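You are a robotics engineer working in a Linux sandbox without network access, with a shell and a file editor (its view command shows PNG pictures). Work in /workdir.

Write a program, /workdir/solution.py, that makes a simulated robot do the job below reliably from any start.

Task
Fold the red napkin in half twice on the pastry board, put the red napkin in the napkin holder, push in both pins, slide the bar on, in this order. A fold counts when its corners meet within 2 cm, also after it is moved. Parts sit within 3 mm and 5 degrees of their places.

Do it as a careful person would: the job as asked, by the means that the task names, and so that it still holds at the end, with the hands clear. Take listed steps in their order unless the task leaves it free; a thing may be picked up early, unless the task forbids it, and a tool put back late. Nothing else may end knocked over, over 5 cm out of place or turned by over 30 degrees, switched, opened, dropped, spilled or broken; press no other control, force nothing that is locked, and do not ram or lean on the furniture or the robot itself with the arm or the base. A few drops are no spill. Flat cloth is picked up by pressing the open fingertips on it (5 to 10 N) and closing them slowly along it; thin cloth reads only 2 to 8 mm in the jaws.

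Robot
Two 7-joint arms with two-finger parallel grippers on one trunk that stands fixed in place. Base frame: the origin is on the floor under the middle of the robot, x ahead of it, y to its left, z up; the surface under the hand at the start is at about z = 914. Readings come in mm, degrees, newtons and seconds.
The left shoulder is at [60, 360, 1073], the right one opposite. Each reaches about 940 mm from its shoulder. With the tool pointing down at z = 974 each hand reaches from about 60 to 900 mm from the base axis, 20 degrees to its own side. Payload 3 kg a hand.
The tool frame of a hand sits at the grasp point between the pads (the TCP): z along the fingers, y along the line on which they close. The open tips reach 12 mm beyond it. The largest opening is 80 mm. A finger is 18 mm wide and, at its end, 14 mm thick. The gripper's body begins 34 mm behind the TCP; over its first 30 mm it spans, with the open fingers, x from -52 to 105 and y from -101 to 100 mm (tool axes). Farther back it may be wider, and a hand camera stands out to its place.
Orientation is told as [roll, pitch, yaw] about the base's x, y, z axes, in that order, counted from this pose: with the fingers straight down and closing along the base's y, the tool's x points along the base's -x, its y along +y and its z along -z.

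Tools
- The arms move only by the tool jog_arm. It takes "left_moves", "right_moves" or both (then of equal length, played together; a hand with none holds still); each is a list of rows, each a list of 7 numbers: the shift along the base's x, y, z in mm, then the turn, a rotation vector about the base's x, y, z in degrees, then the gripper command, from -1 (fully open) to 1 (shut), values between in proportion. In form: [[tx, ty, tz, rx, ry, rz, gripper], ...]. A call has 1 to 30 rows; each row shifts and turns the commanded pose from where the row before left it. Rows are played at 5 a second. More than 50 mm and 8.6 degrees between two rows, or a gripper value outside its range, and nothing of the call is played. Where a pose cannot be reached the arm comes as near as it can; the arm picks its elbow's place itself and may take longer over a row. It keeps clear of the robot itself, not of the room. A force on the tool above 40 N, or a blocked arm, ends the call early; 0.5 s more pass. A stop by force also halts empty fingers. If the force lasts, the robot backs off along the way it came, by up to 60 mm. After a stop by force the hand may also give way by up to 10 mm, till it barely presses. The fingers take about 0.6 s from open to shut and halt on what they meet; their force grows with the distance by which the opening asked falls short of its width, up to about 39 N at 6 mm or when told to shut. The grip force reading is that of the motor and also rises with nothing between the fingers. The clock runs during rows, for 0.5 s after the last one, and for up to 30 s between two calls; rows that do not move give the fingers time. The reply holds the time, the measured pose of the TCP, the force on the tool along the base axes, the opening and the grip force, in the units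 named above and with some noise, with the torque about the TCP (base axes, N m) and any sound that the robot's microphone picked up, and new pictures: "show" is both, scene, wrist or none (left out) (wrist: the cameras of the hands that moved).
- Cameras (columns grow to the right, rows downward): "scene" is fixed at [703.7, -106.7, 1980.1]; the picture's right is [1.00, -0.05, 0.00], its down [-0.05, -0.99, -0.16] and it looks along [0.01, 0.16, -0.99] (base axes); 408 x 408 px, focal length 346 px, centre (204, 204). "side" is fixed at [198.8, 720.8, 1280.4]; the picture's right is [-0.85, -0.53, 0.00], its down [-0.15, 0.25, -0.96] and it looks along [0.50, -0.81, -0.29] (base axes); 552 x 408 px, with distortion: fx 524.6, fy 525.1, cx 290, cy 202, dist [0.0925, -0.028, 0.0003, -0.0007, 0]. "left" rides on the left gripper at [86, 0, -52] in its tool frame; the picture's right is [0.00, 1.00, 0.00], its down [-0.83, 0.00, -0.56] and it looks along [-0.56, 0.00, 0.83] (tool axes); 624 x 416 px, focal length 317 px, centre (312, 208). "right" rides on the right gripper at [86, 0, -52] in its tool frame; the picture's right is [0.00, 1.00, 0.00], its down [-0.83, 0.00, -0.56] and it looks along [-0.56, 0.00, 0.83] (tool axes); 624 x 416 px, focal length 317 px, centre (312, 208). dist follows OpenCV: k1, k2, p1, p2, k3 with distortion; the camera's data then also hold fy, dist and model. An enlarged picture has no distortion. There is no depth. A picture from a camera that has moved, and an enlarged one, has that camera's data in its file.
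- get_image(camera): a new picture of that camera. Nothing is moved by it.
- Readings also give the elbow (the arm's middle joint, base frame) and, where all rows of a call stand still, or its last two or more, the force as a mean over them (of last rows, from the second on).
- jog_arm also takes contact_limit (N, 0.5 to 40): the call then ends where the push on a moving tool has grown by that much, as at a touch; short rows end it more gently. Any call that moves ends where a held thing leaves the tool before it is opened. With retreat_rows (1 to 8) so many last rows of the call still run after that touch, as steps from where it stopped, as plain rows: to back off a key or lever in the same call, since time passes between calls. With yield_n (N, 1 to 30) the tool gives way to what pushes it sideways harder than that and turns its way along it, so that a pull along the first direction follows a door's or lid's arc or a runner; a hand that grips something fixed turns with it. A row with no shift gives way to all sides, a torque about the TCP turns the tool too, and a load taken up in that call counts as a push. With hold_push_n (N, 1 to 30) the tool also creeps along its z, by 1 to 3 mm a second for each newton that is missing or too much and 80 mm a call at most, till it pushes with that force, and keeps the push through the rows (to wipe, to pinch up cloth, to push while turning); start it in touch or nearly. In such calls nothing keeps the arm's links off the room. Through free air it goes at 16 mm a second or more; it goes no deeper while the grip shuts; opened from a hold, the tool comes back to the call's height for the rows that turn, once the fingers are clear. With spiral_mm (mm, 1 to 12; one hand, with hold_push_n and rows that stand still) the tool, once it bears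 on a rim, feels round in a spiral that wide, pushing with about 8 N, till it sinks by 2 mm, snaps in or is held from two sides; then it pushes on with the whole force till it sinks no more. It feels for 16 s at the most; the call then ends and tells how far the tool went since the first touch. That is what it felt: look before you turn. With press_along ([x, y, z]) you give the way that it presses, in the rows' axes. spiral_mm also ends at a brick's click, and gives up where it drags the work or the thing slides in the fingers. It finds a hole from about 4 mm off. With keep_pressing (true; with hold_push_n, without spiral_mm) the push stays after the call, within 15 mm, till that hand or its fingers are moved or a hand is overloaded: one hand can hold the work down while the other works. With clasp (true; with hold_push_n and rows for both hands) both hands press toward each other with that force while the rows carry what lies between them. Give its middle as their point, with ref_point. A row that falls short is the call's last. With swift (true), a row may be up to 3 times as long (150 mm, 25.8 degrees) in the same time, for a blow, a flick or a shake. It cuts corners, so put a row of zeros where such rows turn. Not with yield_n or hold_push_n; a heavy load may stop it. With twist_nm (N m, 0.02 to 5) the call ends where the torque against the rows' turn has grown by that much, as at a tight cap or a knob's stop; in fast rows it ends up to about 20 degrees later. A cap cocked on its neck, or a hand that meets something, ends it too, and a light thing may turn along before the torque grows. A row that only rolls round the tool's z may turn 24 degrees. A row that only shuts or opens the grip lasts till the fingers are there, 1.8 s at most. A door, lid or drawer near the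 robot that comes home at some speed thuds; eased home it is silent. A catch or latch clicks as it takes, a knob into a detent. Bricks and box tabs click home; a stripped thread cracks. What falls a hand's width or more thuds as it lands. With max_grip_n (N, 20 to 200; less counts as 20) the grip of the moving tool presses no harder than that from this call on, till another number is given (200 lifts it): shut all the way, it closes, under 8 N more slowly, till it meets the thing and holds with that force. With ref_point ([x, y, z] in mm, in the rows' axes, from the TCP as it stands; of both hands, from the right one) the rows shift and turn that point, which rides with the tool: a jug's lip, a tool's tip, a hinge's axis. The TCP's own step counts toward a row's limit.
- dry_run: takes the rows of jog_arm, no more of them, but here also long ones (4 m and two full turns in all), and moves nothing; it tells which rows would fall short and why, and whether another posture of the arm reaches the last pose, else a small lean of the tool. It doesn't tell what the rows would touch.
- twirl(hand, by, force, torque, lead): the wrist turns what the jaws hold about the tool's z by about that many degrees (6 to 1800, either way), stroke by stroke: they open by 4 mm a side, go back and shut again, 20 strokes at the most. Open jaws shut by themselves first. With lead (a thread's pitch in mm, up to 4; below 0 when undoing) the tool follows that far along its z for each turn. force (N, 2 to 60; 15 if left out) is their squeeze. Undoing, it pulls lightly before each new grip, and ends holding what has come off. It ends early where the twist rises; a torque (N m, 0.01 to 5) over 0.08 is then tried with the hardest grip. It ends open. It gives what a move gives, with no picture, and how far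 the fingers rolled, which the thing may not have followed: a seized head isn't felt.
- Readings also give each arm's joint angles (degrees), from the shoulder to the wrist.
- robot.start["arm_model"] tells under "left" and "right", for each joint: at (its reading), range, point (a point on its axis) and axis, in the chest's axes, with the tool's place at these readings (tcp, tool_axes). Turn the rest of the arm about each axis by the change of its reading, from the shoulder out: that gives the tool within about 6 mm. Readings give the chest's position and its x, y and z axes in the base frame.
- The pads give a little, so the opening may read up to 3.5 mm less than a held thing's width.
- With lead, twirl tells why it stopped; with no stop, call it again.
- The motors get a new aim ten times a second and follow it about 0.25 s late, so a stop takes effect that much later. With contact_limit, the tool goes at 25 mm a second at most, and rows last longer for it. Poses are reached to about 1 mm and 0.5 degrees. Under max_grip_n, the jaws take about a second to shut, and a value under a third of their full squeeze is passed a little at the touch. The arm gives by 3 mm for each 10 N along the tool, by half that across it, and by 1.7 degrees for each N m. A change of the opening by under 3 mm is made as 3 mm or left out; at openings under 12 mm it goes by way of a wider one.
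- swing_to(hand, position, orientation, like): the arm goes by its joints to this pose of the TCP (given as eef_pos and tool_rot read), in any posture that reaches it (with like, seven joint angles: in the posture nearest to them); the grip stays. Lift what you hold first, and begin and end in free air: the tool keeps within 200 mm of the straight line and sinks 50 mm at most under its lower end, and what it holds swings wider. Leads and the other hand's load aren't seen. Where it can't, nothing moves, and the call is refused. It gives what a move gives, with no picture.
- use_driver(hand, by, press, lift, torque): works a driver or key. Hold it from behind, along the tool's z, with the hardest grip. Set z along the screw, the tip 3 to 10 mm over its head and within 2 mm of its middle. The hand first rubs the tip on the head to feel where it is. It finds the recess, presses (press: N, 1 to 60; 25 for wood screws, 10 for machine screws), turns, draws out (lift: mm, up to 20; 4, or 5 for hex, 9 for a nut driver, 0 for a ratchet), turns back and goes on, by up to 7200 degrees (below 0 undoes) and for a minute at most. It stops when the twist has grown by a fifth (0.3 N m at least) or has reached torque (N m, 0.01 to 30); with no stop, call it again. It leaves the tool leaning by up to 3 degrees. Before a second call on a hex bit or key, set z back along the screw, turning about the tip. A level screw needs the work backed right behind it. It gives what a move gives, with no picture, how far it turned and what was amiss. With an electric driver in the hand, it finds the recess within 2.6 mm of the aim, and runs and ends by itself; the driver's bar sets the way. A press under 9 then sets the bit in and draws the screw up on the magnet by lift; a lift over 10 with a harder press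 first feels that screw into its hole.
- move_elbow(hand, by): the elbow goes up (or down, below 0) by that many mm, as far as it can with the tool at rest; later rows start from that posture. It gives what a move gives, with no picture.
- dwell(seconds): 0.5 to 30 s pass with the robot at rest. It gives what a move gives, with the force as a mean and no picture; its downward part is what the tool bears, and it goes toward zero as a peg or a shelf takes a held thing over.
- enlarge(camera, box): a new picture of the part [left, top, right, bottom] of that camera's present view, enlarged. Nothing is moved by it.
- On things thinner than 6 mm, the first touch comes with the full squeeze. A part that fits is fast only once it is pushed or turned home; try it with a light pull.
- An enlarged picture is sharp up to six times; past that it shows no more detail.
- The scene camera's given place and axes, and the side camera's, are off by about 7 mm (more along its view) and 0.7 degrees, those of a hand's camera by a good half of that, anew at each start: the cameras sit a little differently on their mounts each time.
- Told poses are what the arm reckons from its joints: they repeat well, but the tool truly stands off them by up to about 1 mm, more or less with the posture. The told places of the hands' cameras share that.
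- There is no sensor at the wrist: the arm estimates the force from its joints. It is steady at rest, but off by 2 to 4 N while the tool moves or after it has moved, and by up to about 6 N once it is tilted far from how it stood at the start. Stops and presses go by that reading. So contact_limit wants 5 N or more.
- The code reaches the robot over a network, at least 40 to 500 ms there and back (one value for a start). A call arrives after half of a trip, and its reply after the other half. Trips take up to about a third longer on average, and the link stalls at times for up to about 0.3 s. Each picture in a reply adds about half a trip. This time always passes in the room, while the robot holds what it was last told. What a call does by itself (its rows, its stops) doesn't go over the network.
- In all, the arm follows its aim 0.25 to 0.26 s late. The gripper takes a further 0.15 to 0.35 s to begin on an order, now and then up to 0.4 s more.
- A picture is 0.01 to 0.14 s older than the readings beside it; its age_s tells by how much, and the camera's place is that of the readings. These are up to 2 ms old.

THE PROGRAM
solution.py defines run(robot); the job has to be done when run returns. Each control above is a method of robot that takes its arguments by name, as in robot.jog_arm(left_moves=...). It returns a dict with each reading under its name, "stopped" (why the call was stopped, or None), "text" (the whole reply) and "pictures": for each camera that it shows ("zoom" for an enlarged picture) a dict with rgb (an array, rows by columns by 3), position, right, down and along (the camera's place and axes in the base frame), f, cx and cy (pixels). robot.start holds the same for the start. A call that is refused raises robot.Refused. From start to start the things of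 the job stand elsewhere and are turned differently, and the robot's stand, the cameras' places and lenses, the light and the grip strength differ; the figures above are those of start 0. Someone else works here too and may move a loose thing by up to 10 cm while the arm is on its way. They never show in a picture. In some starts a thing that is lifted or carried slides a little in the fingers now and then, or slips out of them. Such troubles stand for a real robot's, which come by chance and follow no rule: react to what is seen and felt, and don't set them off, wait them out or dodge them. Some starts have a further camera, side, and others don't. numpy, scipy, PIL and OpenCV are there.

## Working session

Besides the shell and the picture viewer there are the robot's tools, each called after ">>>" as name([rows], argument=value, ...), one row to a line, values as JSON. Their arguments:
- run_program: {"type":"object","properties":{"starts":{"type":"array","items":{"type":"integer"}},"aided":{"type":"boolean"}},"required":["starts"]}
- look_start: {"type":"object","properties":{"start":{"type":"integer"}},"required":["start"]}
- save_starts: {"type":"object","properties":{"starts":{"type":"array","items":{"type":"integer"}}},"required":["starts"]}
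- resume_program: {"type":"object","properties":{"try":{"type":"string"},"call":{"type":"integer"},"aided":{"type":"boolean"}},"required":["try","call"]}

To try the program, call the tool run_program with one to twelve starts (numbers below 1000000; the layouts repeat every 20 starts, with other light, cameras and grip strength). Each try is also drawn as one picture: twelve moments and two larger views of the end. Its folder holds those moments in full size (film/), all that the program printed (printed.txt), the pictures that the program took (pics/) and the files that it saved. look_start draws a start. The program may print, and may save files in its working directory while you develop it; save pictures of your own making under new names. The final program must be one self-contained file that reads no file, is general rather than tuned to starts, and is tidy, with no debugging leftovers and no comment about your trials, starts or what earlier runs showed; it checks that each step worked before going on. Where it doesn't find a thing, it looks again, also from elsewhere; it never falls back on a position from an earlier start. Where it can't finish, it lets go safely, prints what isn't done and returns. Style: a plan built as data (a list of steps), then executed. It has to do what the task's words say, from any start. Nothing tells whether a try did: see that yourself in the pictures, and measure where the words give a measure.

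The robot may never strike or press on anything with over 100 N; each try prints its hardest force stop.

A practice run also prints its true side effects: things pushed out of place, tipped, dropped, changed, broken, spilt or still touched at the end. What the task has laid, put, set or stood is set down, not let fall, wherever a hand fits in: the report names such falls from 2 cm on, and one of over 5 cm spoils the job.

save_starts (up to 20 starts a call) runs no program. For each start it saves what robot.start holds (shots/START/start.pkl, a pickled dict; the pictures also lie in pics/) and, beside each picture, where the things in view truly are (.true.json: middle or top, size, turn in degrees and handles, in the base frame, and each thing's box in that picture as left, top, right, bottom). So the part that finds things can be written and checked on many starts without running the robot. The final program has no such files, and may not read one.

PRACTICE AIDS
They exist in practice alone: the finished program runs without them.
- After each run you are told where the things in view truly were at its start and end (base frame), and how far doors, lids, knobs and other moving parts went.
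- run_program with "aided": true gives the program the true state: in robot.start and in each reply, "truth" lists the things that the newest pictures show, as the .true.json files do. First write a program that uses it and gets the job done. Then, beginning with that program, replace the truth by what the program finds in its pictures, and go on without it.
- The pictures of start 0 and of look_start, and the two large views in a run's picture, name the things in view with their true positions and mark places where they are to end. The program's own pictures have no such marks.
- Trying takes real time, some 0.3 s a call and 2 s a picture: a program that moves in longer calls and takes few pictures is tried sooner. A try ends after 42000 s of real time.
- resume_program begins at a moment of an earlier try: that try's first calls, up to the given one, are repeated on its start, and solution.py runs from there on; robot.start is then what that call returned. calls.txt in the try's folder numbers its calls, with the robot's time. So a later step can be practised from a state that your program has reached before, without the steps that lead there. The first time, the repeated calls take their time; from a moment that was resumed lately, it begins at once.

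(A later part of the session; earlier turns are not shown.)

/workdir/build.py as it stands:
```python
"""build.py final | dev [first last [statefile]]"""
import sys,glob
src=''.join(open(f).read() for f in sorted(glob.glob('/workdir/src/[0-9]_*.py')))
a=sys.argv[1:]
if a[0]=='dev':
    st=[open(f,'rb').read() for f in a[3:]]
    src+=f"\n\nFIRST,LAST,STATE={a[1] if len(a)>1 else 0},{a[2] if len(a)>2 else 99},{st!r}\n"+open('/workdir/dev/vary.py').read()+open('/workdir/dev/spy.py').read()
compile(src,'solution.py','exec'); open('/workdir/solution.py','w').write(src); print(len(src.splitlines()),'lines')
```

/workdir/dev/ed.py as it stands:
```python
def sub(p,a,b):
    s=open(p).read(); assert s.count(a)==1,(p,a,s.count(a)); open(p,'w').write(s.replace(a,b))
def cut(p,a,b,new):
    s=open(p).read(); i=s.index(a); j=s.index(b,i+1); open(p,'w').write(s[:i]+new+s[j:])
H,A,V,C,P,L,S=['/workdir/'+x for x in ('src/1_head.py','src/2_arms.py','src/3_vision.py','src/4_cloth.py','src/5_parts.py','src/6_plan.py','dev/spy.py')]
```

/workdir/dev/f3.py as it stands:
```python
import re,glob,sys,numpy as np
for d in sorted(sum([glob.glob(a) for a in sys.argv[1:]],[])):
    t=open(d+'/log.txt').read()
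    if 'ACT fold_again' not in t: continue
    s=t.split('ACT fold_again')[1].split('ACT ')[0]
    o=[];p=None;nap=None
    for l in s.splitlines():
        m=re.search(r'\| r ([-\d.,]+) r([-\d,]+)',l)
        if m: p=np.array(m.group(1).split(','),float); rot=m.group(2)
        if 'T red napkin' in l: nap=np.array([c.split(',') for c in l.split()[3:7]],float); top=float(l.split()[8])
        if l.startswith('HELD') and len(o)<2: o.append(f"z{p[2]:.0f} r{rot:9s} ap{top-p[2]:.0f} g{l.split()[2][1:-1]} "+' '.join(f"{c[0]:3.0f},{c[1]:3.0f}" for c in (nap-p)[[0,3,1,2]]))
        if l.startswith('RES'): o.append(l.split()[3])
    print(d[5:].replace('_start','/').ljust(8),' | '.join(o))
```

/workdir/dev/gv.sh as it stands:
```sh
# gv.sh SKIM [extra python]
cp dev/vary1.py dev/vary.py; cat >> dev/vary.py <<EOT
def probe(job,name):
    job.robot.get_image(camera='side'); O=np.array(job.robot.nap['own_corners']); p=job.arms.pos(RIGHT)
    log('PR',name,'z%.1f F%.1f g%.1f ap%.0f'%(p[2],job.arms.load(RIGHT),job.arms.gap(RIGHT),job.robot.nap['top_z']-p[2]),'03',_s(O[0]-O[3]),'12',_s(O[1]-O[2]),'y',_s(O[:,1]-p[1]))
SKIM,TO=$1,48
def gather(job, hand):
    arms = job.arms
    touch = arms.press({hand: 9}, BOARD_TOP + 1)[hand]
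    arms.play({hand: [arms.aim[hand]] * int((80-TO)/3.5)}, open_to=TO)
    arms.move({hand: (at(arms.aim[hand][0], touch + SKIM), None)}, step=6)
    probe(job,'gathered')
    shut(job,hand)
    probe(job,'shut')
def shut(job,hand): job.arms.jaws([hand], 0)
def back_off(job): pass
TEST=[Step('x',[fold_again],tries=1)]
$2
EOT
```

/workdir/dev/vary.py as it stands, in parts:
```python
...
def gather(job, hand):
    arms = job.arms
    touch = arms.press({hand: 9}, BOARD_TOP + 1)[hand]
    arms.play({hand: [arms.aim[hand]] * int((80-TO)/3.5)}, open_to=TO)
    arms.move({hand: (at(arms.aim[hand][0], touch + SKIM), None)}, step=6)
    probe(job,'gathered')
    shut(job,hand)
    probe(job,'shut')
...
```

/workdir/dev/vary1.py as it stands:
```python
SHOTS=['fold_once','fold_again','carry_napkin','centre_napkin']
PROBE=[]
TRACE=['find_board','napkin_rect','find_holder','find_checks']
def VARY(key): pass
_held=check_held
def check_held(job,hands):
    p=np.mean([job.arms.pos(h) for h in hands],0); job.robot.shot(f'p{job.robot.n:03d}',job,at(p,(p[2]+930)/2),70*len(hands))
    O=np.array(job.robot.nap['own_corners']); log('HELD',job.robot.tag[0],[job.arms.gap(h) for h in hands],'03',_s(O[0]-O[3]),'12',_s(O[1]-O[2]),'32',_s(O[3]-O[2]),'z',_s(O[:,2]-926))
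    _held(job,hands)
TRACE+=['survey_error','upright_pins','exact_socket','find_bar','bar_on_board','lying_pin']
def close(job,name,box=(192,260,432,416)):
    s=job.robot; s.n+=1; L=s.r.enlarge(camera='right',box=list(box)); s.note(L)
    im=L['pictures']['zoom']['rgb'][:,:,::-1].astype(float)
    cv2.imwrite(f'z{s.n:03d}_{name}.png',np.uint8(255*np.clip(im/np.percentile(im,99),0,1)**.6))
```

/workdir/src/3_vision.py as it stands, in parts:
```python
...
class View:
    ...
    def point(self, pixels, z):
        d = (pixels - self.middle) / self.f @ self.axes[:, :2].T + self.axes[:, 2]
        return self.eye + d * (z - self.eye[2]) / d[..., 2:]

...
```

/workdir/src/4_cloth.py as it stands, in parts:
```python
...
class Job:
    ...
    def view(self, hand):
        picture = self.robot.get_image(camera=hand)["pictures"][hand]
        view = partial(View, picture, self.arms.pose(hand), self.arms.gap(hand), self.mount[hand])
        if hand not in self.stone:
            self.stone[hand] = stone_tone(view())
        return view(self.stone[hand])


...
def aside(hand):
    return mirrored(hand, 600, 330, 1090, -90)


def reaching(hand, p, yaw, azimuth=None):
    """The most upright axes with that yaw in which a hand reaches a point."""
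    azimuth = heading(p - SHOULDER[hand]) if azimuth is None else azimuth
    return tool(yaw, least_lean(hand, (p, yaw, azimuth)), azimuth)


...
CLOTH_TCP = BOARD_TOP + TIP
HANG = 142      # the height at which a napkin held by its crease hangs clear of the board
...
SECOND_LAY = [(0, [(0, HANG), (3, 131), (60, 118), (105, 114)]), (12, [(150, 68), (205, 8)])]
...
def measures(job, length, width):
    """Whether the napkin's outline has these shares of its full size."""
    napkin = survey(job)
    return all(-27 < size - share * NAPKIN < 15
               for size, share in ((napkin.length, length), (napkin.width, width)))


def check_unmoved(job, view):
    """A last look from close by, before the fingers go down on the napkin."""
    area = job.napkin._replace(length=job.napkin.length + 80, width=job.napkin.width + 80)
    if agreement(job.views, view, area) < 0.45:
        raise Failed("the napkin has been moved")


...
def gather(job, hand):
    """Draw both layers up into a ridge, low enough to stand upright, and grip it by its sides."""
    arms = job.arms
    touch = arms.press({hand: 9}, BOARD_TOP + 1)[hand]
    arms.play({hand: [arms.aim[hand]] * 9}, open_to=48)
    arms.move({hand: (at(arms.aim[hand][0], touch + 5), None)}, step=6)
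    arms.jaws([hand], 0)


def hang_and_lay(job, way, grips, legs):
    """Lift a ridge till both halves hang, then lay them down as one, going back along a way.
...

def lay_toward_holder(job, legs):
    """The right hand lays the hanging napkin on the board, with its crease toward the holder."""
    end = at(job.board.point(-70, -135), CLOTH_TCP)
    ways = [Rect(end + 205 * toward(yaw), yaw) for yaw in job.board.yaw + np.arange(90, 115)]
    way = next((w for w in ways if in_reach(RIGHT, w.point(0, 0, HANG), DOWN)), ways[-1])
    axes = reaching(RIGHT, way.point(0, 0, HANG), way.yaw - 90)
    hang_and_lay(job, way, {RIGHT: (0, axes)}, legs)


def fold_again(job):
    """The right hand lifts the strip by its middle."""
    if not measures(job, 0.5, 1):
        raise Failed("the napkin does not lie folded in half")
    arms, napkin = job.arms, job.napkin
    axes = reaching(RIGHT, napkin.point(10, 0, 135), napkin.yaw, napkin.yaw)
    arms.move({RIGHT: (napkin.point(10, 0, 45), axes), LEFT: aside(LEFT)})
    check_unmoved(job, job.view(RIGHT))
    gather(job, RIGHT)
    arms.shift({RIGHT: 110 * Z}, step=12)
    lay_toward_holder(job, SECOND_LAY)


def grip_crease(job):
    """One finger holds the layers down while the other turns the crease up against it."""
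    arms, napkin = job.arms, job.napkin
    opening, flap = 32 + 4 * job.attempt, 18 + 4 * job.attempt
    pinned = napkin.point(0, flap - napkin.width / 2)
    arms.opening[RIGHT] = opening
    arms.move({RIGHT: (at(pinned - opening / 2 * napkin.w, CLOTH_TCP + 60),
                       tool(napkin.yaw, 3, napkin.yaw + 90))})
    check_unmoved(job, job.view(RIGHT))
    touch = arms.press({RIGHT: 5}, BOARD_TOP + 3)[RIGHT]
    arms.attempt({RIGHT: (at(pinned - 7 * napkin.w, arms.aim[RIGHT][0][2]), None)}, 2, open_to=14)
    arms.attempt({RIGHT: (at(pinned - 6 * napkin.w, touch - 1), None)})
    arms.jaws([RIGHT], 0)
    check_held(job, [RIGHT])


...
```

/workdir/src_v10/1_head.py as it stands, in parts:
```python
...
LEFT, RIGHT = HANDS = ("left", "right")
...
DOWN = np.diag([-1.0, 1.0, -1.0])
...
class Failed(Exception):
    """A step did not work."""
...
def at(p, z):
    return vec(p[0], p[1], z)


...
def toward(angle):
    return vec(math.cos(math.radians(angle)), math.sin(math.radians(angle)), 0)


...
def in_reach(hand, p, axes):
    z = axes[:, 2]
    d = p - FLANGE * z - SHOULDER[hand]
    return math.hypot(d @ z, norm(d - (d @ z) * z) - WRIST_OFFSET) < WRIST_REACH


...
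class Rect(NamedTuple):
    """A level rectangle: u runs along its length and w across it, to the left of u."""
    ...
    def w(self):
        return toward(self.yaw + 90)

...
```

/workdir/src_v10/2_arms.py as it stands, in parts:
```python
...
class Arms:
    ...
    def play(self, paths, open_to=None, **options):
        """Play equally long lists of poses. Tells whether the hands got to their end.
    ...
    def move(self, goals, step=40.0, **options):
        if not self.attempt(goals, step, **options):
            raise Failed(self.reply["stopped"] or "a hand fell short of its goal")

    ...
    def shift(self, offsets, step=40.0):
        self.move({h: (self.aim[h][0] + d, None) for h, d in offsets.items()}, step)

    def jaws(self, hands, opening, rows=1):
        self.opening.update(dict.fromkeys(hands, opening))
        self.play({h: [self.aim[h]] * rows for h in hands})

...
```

>>> resume_program(try="068_start204", call=38, aided=true)

```text
start 204: the program ran to its end; ended at 72 s after 22 calls; force stops 0; side effects: none; picture: runs/071_start204/film.png
truly, at the start (base frame, mm): red napkin middle [714.0, 8.0, 928.0], its own corners [[561.0, 148.0, 927.0], [568.0, -133.0, 927.0], [864.0, -136.0, 926.0], [859.0, 158.0, 927.0]], 98% lying open; pastry board top [716.0, 43.0, 926.0], turned -91.0 degrees; napkin holder top [690.0, -300.0, 922.0], turned 0.0 degrees; weight bar middle [689.0, 304.0, 923.0], turned 2.0 degrees; brass pin middle [613.0, 409.0, 946.0], turned -127.0 degrees; brass pin middle [654.0, 379.0, 946.0], turned -127.0 degrees; pastry board middle [716.0, 43.0, 920.0], turned -91.0 degrees; napkin holder middle [690.0, -300.0, 927.0], turned 0.0 degrees; bottle stopper middle [661.0, 253.0, 924.0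], turned -174.0 degrees; pin block middle [634.0, 394.0, 924.0], turned -37.0 degrees; cutlery drawer middle [736.0, -255.0, 786.0], slid to 0.0 (shut 0.0, open 380.0)
truly, at the end (base frame, mm): red napkin middle [640.0, -32.0, 929.0], its own corners [[713.0, 41.0, 929.0], [703.0, 40.0, 927.0], [714.0, 29.0, 927.0], [713.0, 40.0, 930.0]], 27% lying open; pastry board top [716.0, 43.0, 926.0], turned -91.0 degrees; napkin holder top [690.0, -300.0, 922.0], turned 0.0 degrees; weight bar middle [689.0, 304.0, 923.0], turned 2.0 degrees; brass pin middle [613.0, 409.0, 946.0], turned -127.0 degrees; brass pin middle [654.0, 379.0, 946.0], turned -127.0 degrees; pastry board middle [716.0, 43.0, 920.0], turned -91.0 degrees; pin block middle [634.0, 394.0, 924.0], turned -37.0 degrees; bottle stopper middle [661.0, 253.0, 924.0], turned -174.0 degrees; napkin holder middle [690.0, -300.0, 927.0], turned 0.0 degrees; cutlery drawer middle [736.0, -255.0, 786.0], slid to 0.0 (shut 0.0, open 380.0); towel drawer middle [737.0, 172.0, 787.0], slid to 0.0 (shut 0.0, open 380.0); wrap drawer middle [740.0, 527.0, 789.0], slid to 0.0 (shut 0.0, open 380.0); tea towel middle [960.0, 501.0, 917.0], its own corners [[793.0, 615.0, 915.0], [795.0, 611.0, 917.0], [802.0, 612.0, 918.0], [807.0, 612.0, 920.0]], 27% lying open
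truly, parts that move: cutlery drawer slides from 0 (shut) to 380 (open) mm: 0 at the start, 0 to 0 on the way, 0 at the end; towel drawer slides from 0 (shut) to 380 (open) mm: 0 at the start, 0 to 0 on the way, 0 at the end; wrap drawer slides from 0 (shut) to 380 (open) mm: 0 at the start, 0 to 0 on the way, 0 at the end
Done.
```

```bash
cd /workdir && R=$(ls -d runs/* | tail -1); grep "^PR\|^RES" $R/log.txt; python3 dev/f3.py $R
```

```text
PR gathered z947.6 F-0.7 g47.5 ap3 03 -1,1,0 12 -3,2,0 y 134.4,-129.6,-131.6,133.4
PR shut z948.0 F-0.3 g2.7 ap6 03 -2,1,0 12 -4,-2,0 y 132.3,-129.7,-127.7,131.3
RES fold_again spread 16 -1,12,2 -11,11,0 0,0,0 -1,11,3
071/204  z1058 r-0,0,-1   ap2 g2.4  68, 42  70, 40  68,-38  72,-36 | z1051 r-0,0,-1   ap2 g2.4  71, 46  72, 49  60, 47  69, 35 | 16
```

```bash
cd /workdir && sh dev/gv.sh 8 "TO=40"; python3 build.py dev 0 99 runs/068_start204/state_38.pkl
```

```text
1521 lines
```

>>> resume_program(try="068_start204", call=38, aided=true)

```text
start 204: the program ran to its end; ended at 79 s after 22 calls; force stops 0; side effects: none; picture: runs/072_start204/film.png
truly, at the start (base frame, mm): red napkin middle [714.0, 8.0, 928.0], its own corners [[561.0, 148.0, 927.0], [568.0, -133.0, 927.0], [864.0, -136.0, 926.0], [859.0, 158.0, 927.0]], 98% lying open; pastry board top [716.0, 43.0, 926.0], turned -91.0 degrees; napkin holder top [690.0, -300.0, 922.0], turned 0.0 degrees; weight bar middle [689.0, 304.0, 923.0], turned 2.0 degrees; brass pin middle [613.0, 409.0, 946.0], turned -127.0 degrees; brass pin middle [654.0, 379.0, 946.0], turned -127.0 degrees; pastry board middle [716.0, 43.0, 920.0], turned -91.0 degrees; napkin holder middle [690.0, -300.0, 927.0], turned 0.0 degrees; bottle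 stopper middle [661.0, 253.0, 924.0], turned -174.0 degrees; pin block middle [634.0, 394.0, 924.0], turned -37.0 degrees; cutlery drawer middle [736.0, -255.0, 786.0], slid to 0.0 (shut 0.0, open 380.0)
truly, at the end (base frame, mm): red napkin middle [641.0, -44.0, 928.0], its own corners [[716.0, 24.0, 929.0], [711.0, 23.0, 928.0], [716.0, 20.0, 927.0], [715.0, 25.0, 930.0]], 26% lying open; pastry board top [716.0, 42.0, 926.0], turned -91.0 degrees; napkin holder top [690.0, -300.0, 922.0], turned 0.0 degrees; weight bar middle [689.0, 304.0, 923.0], turned 2.0 degrees; brass pin middle [613.0, 409.0, 946.0], turned -127.0 degrees; brass pin middle [654.0, 379.0, 946.0], turned -127.0 degrees; pastry board middle [716.0, 42.0, 920.0], turned -91.0 degrees; pin block middle [634.0, 394.0, 924.0], turned -37.0 degrees; bottle stopper middle [661.0, 253.0, 924.0], turned -174.0 degrees; napkin holder middle [690.0, -300.0, 927.0], turned 0.0 degrees; cutlery drawer middle [736.0, -255.0, 786.0], slid to 0.0 (shut 0.0, open 380.0); towel drawer middle [737.0, 172.0, 787.0], slid to 0.0 (shut 0.0, open 380.0); wrap drawer middle [740.0, 527.0, 789.0], slid to 0.0 (shut 0.0, open 380.0); tea towel middle [960.0, 501.0, 917.0], its own corners [[793.0, 615.0, 915.0], [795.0, 611.0, 917.0], [802.0, 612.0, 918.0], [807.0, 612.0, 920.0]], 27% lying open
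truly, parts that move: cutlery drawer slides from 0 (shut) to 380 (open) mm: 0 at the start, 0 to 0 on the way, 0 at the end; towel drawer slides from 0 (shut) to 380 (open) mm: 0 at the start, 0 to 0 on the way, 0 at the end; wrap drawer slides from 0 (shut) to 380 (open) mm: 0 at the start, 0 to 0 on the way, 0 at the end
Done.
```

```bash
cd /workdir && R=$(ls -d runs/* | tail -1); grep "^PR\|^RES" $R/log.txt; python3 dev/f3.py $R; sh dev/gv.sh 5 "def shut(job,hand): job.arms.play({hand:[job.arms.aim[hand]]*9},open_to=14); probe(job,'14'); job.arms.jaws([hand],0)"; python3 build.py dev 0 99 runs/068_start204/state_38.pkl
```

```text
PR gathered z946.3 F0.6 g40.0 ap8 03 -2,1,0 12 -2,3,0 y 132.4,-124.6,-127.6,131.4
PR shut z946.4 F1.1 g2.7 ap15 03 -2,1,0 12 -2,2,0 y 118.4,-116.6,-118.6,117.4
RES fold_again spread 6 0,4,2 -5,3,1 0,0,0 -1,5,3
072/204  z1056 r0,-0,-0   ap10 g2.7  68, 26  70, 25  65,-22  67,-33 | z1052 r0,-0,-1   ap9 g2.7  71, 30  70, 31  65, 28  70, 23 | 6
1521 lines
```

>>> resume_program(try="068_start204", call=38, aided=true)

```text
start 204: the program ran to its end; ended at 79 s after 24 calls; force stops 0; side effects: none; picture: runs/073_start204/film.png
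truly, at the start (base frame, mm): red napkin middle [714.0, 8.0, 928.0], its own corners [[561.0, 148.0, 927.0], [568.0, -133.0, 927.0], [864.0, -136.0, 926.0], [859.0, 158.0, 927.0]], 98% lying open; pastry board top [716.0, 43.0, 926.0], turned -91.0 degrees; napkin holder top [690.0, -300.0, 922.0], turned 0.0 degrees; weight bar middle [689.0, 304.0, 923.0], turned 2.0 degrees; brass pin middle [613.0, 409.0, 946.0], turned -127.0 degrees; brass pin middle [654.0, 379.0, 946.0], turned -127.0 degrees; pastry board middle [716.0, 43.0, 920.0], turned -91.0 degrees; napkin holder middle [690.0, -300.0, 927.0], turned 0.0 degrees; bottle stopper middle [661.0, 253.0, 924.0], turned -174.0 degrees; pin block middle [634.0, 394.0, 924.0], turned -37.0 degrees; cutlery drawer middle [736.0, -255.0, 786.0], slid to 0.0 (shut 0.0, open 380.0)
truly, at the end (base frame, mm): red napkin middle [641.0, -44.0, 928.0], its own corners [[717.0, 23.0, 929.0], [713.0, 22.0, 928.0], [717.0, 19.0, 927.0], [716.0, 25.0, 930.0]], 26% lying open; pastry board top [716.0, 42.0, 926.0], turned -91.0 degrees; napkin holder top [690.0, -300.0, 922.0], turned 0.0 degrees; weight bar middle [689.0, 304.0, 923.0], turned 2.0 degrees; brass pin middle [613.0, 409.0, 946.0], turned -127.0 degrees; brass pin middle [654.0, 379.0, 946.0], turned -127.0 degrees; pastry board middle [716.0, 42.0, 920.0], turned -91.0 degrees; pin block middle [634.0, 394.0, 924.0], turned -37.0 degrees; bottle stopper middle [661.0, 253.0, 924.0], turned -174.0 degrees; napkin holder middle [690.0, -300.0, 927.0], turned 0.0 degrees; cutlery drawer middle [736.0, -255.0, 786.0], slid to 0.0 (shut 0.0, open 380.0); towel drawer middle [737.0, 172.0, 787.0], slid to 0.0 (shut 0.0, open 380.0); wrap drawer middle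 [740.0, 527.0, 789.0], slid to 0.0 (shut 0.0, open 380.0); tea towel middle [960.0, 501.0, 917.0], its own corners [[793.0, 615.0, 915.0], [795.0, 611.0, 917.0], [802.0, 612.0, 918.0], [807.0, 612.0, 920.0]], 27% lying open
truly, parts that move: cutlery drawer slides from 0 (shut) to 380 (open) mm: 0 at the start, 0 to 0 on the way, 0 at the end; towel drawer slides from 0 (shut) to 380 (open) mm: 0 at the start, 0 to 0 on the way, 0 at the end; wrap drawer slides from 0 (shut) to 380 (open) mm: 0 at the start, 0 to 0 on the way, 0 at the end
Done.
```

```bash
cd /workdir && R=$(ls -d runs/* | tail -1); grep "^PR\|^RES" $R/log.txt; python3 dev/f3.py $R
```

```text
PR gathered z943.7 F0.4 g47.5 ap7 03 -2,0,0 12 -3,2,0 y 134.3,-129.7,-131.7,134.3
PR 14 z944.0 F1.4 g13.8 ap11 03 -2,1,0 12 -2,0,-1 y 128.3,-127.7,-127.7,127.3
PR shut z944.3 F0.9 g2.7 ap18 03 -2,1,0 12 -3,0,-1 y 118.2,-118.8,-118.8,117.2
RES fold_again spread 7 0,4,2 -4,3,1 0,0,0 -1,6,3
073/204  z1054 r-0,0,-1   ap12 g2.7  68, 27  70, 28  66,-22  68,-34 | z1051 r-0,0,-1   ap12 g2.7  71, 26  70, 30  66, 25  71, 20 | 7
```

```bash
cd /workdir && python3 - <<'EOF'
exec(open('dev/ed.py').read())
sub(C,'''    arms.play({hand: [arms.aim[hand]] * 9}, open_to=48)
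    arms.move({hand: (at(arms.aim[hand][0], touch + 5), None)}, step=6)
    arms.jaws([hand], 0)
''','''    arms.play({hand: [arms.aim[hand]] * 10}, open_to=44)
    arms.move({hand: (at(arms.aim[hand][0], touch + 6), None)}, step=6)
    arms.play({hand: [arms.aim[hand]] * 8}, open_to=14)
    arms.jaws([hand], 0)
''')
s=open(C).read()
a=s.index('def lay_toward_holder'); b=s.index('def grip_crease')
s=s[:a]+'''def fold_again(job):
    """The right hand lifts the strip by its middle and lays the new crease toward the holder."""
    if not measures(job, 0.5, 1):
        raise Failed("the napkin does not lie folded in half")
    arms, board, napkin = job.arms, job.board, job.napkin
    end = at(board.point(-70, -135), CLOTH_TCP)
    ways = [Rect(end + 205 * toward(yaw), yaw) for yaw in board.yaw + np.arange(90, 115)]
    way = next((w for w in ways if in_reach(RIGHT, w.point(0, 0, HANG), DOWN)), ways[-1])
    axes = reaching(RIGHT, napkin.point(10, 0, 135), napkin.yaw, napkin.yaw)
    arms.move({RIGHT: (napkin.point(10, 0, 45), axes), LEFT: aside(LEFT)})
    check_unmoved(job, job.view(RIGHT))
    gather(job, RIGHT)
    arms.shift({RIGHT: 110 * Z}, step=12)
    axes = reaching(RIGHT, way.point(0, 0, HANG), way.yaw - 90)
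    hang_and_lay(job, way, {RIGHT: (0, axes)}, SECOND_LAY)


'''+s[b:]
open(C,'w').write(s)
EOF
cp dev/vary1.py dev/vary.py; echo "TRACE+=['same_end']" >> dev/vary.py; python3 build.py dev
```

```text
1502 lines
```

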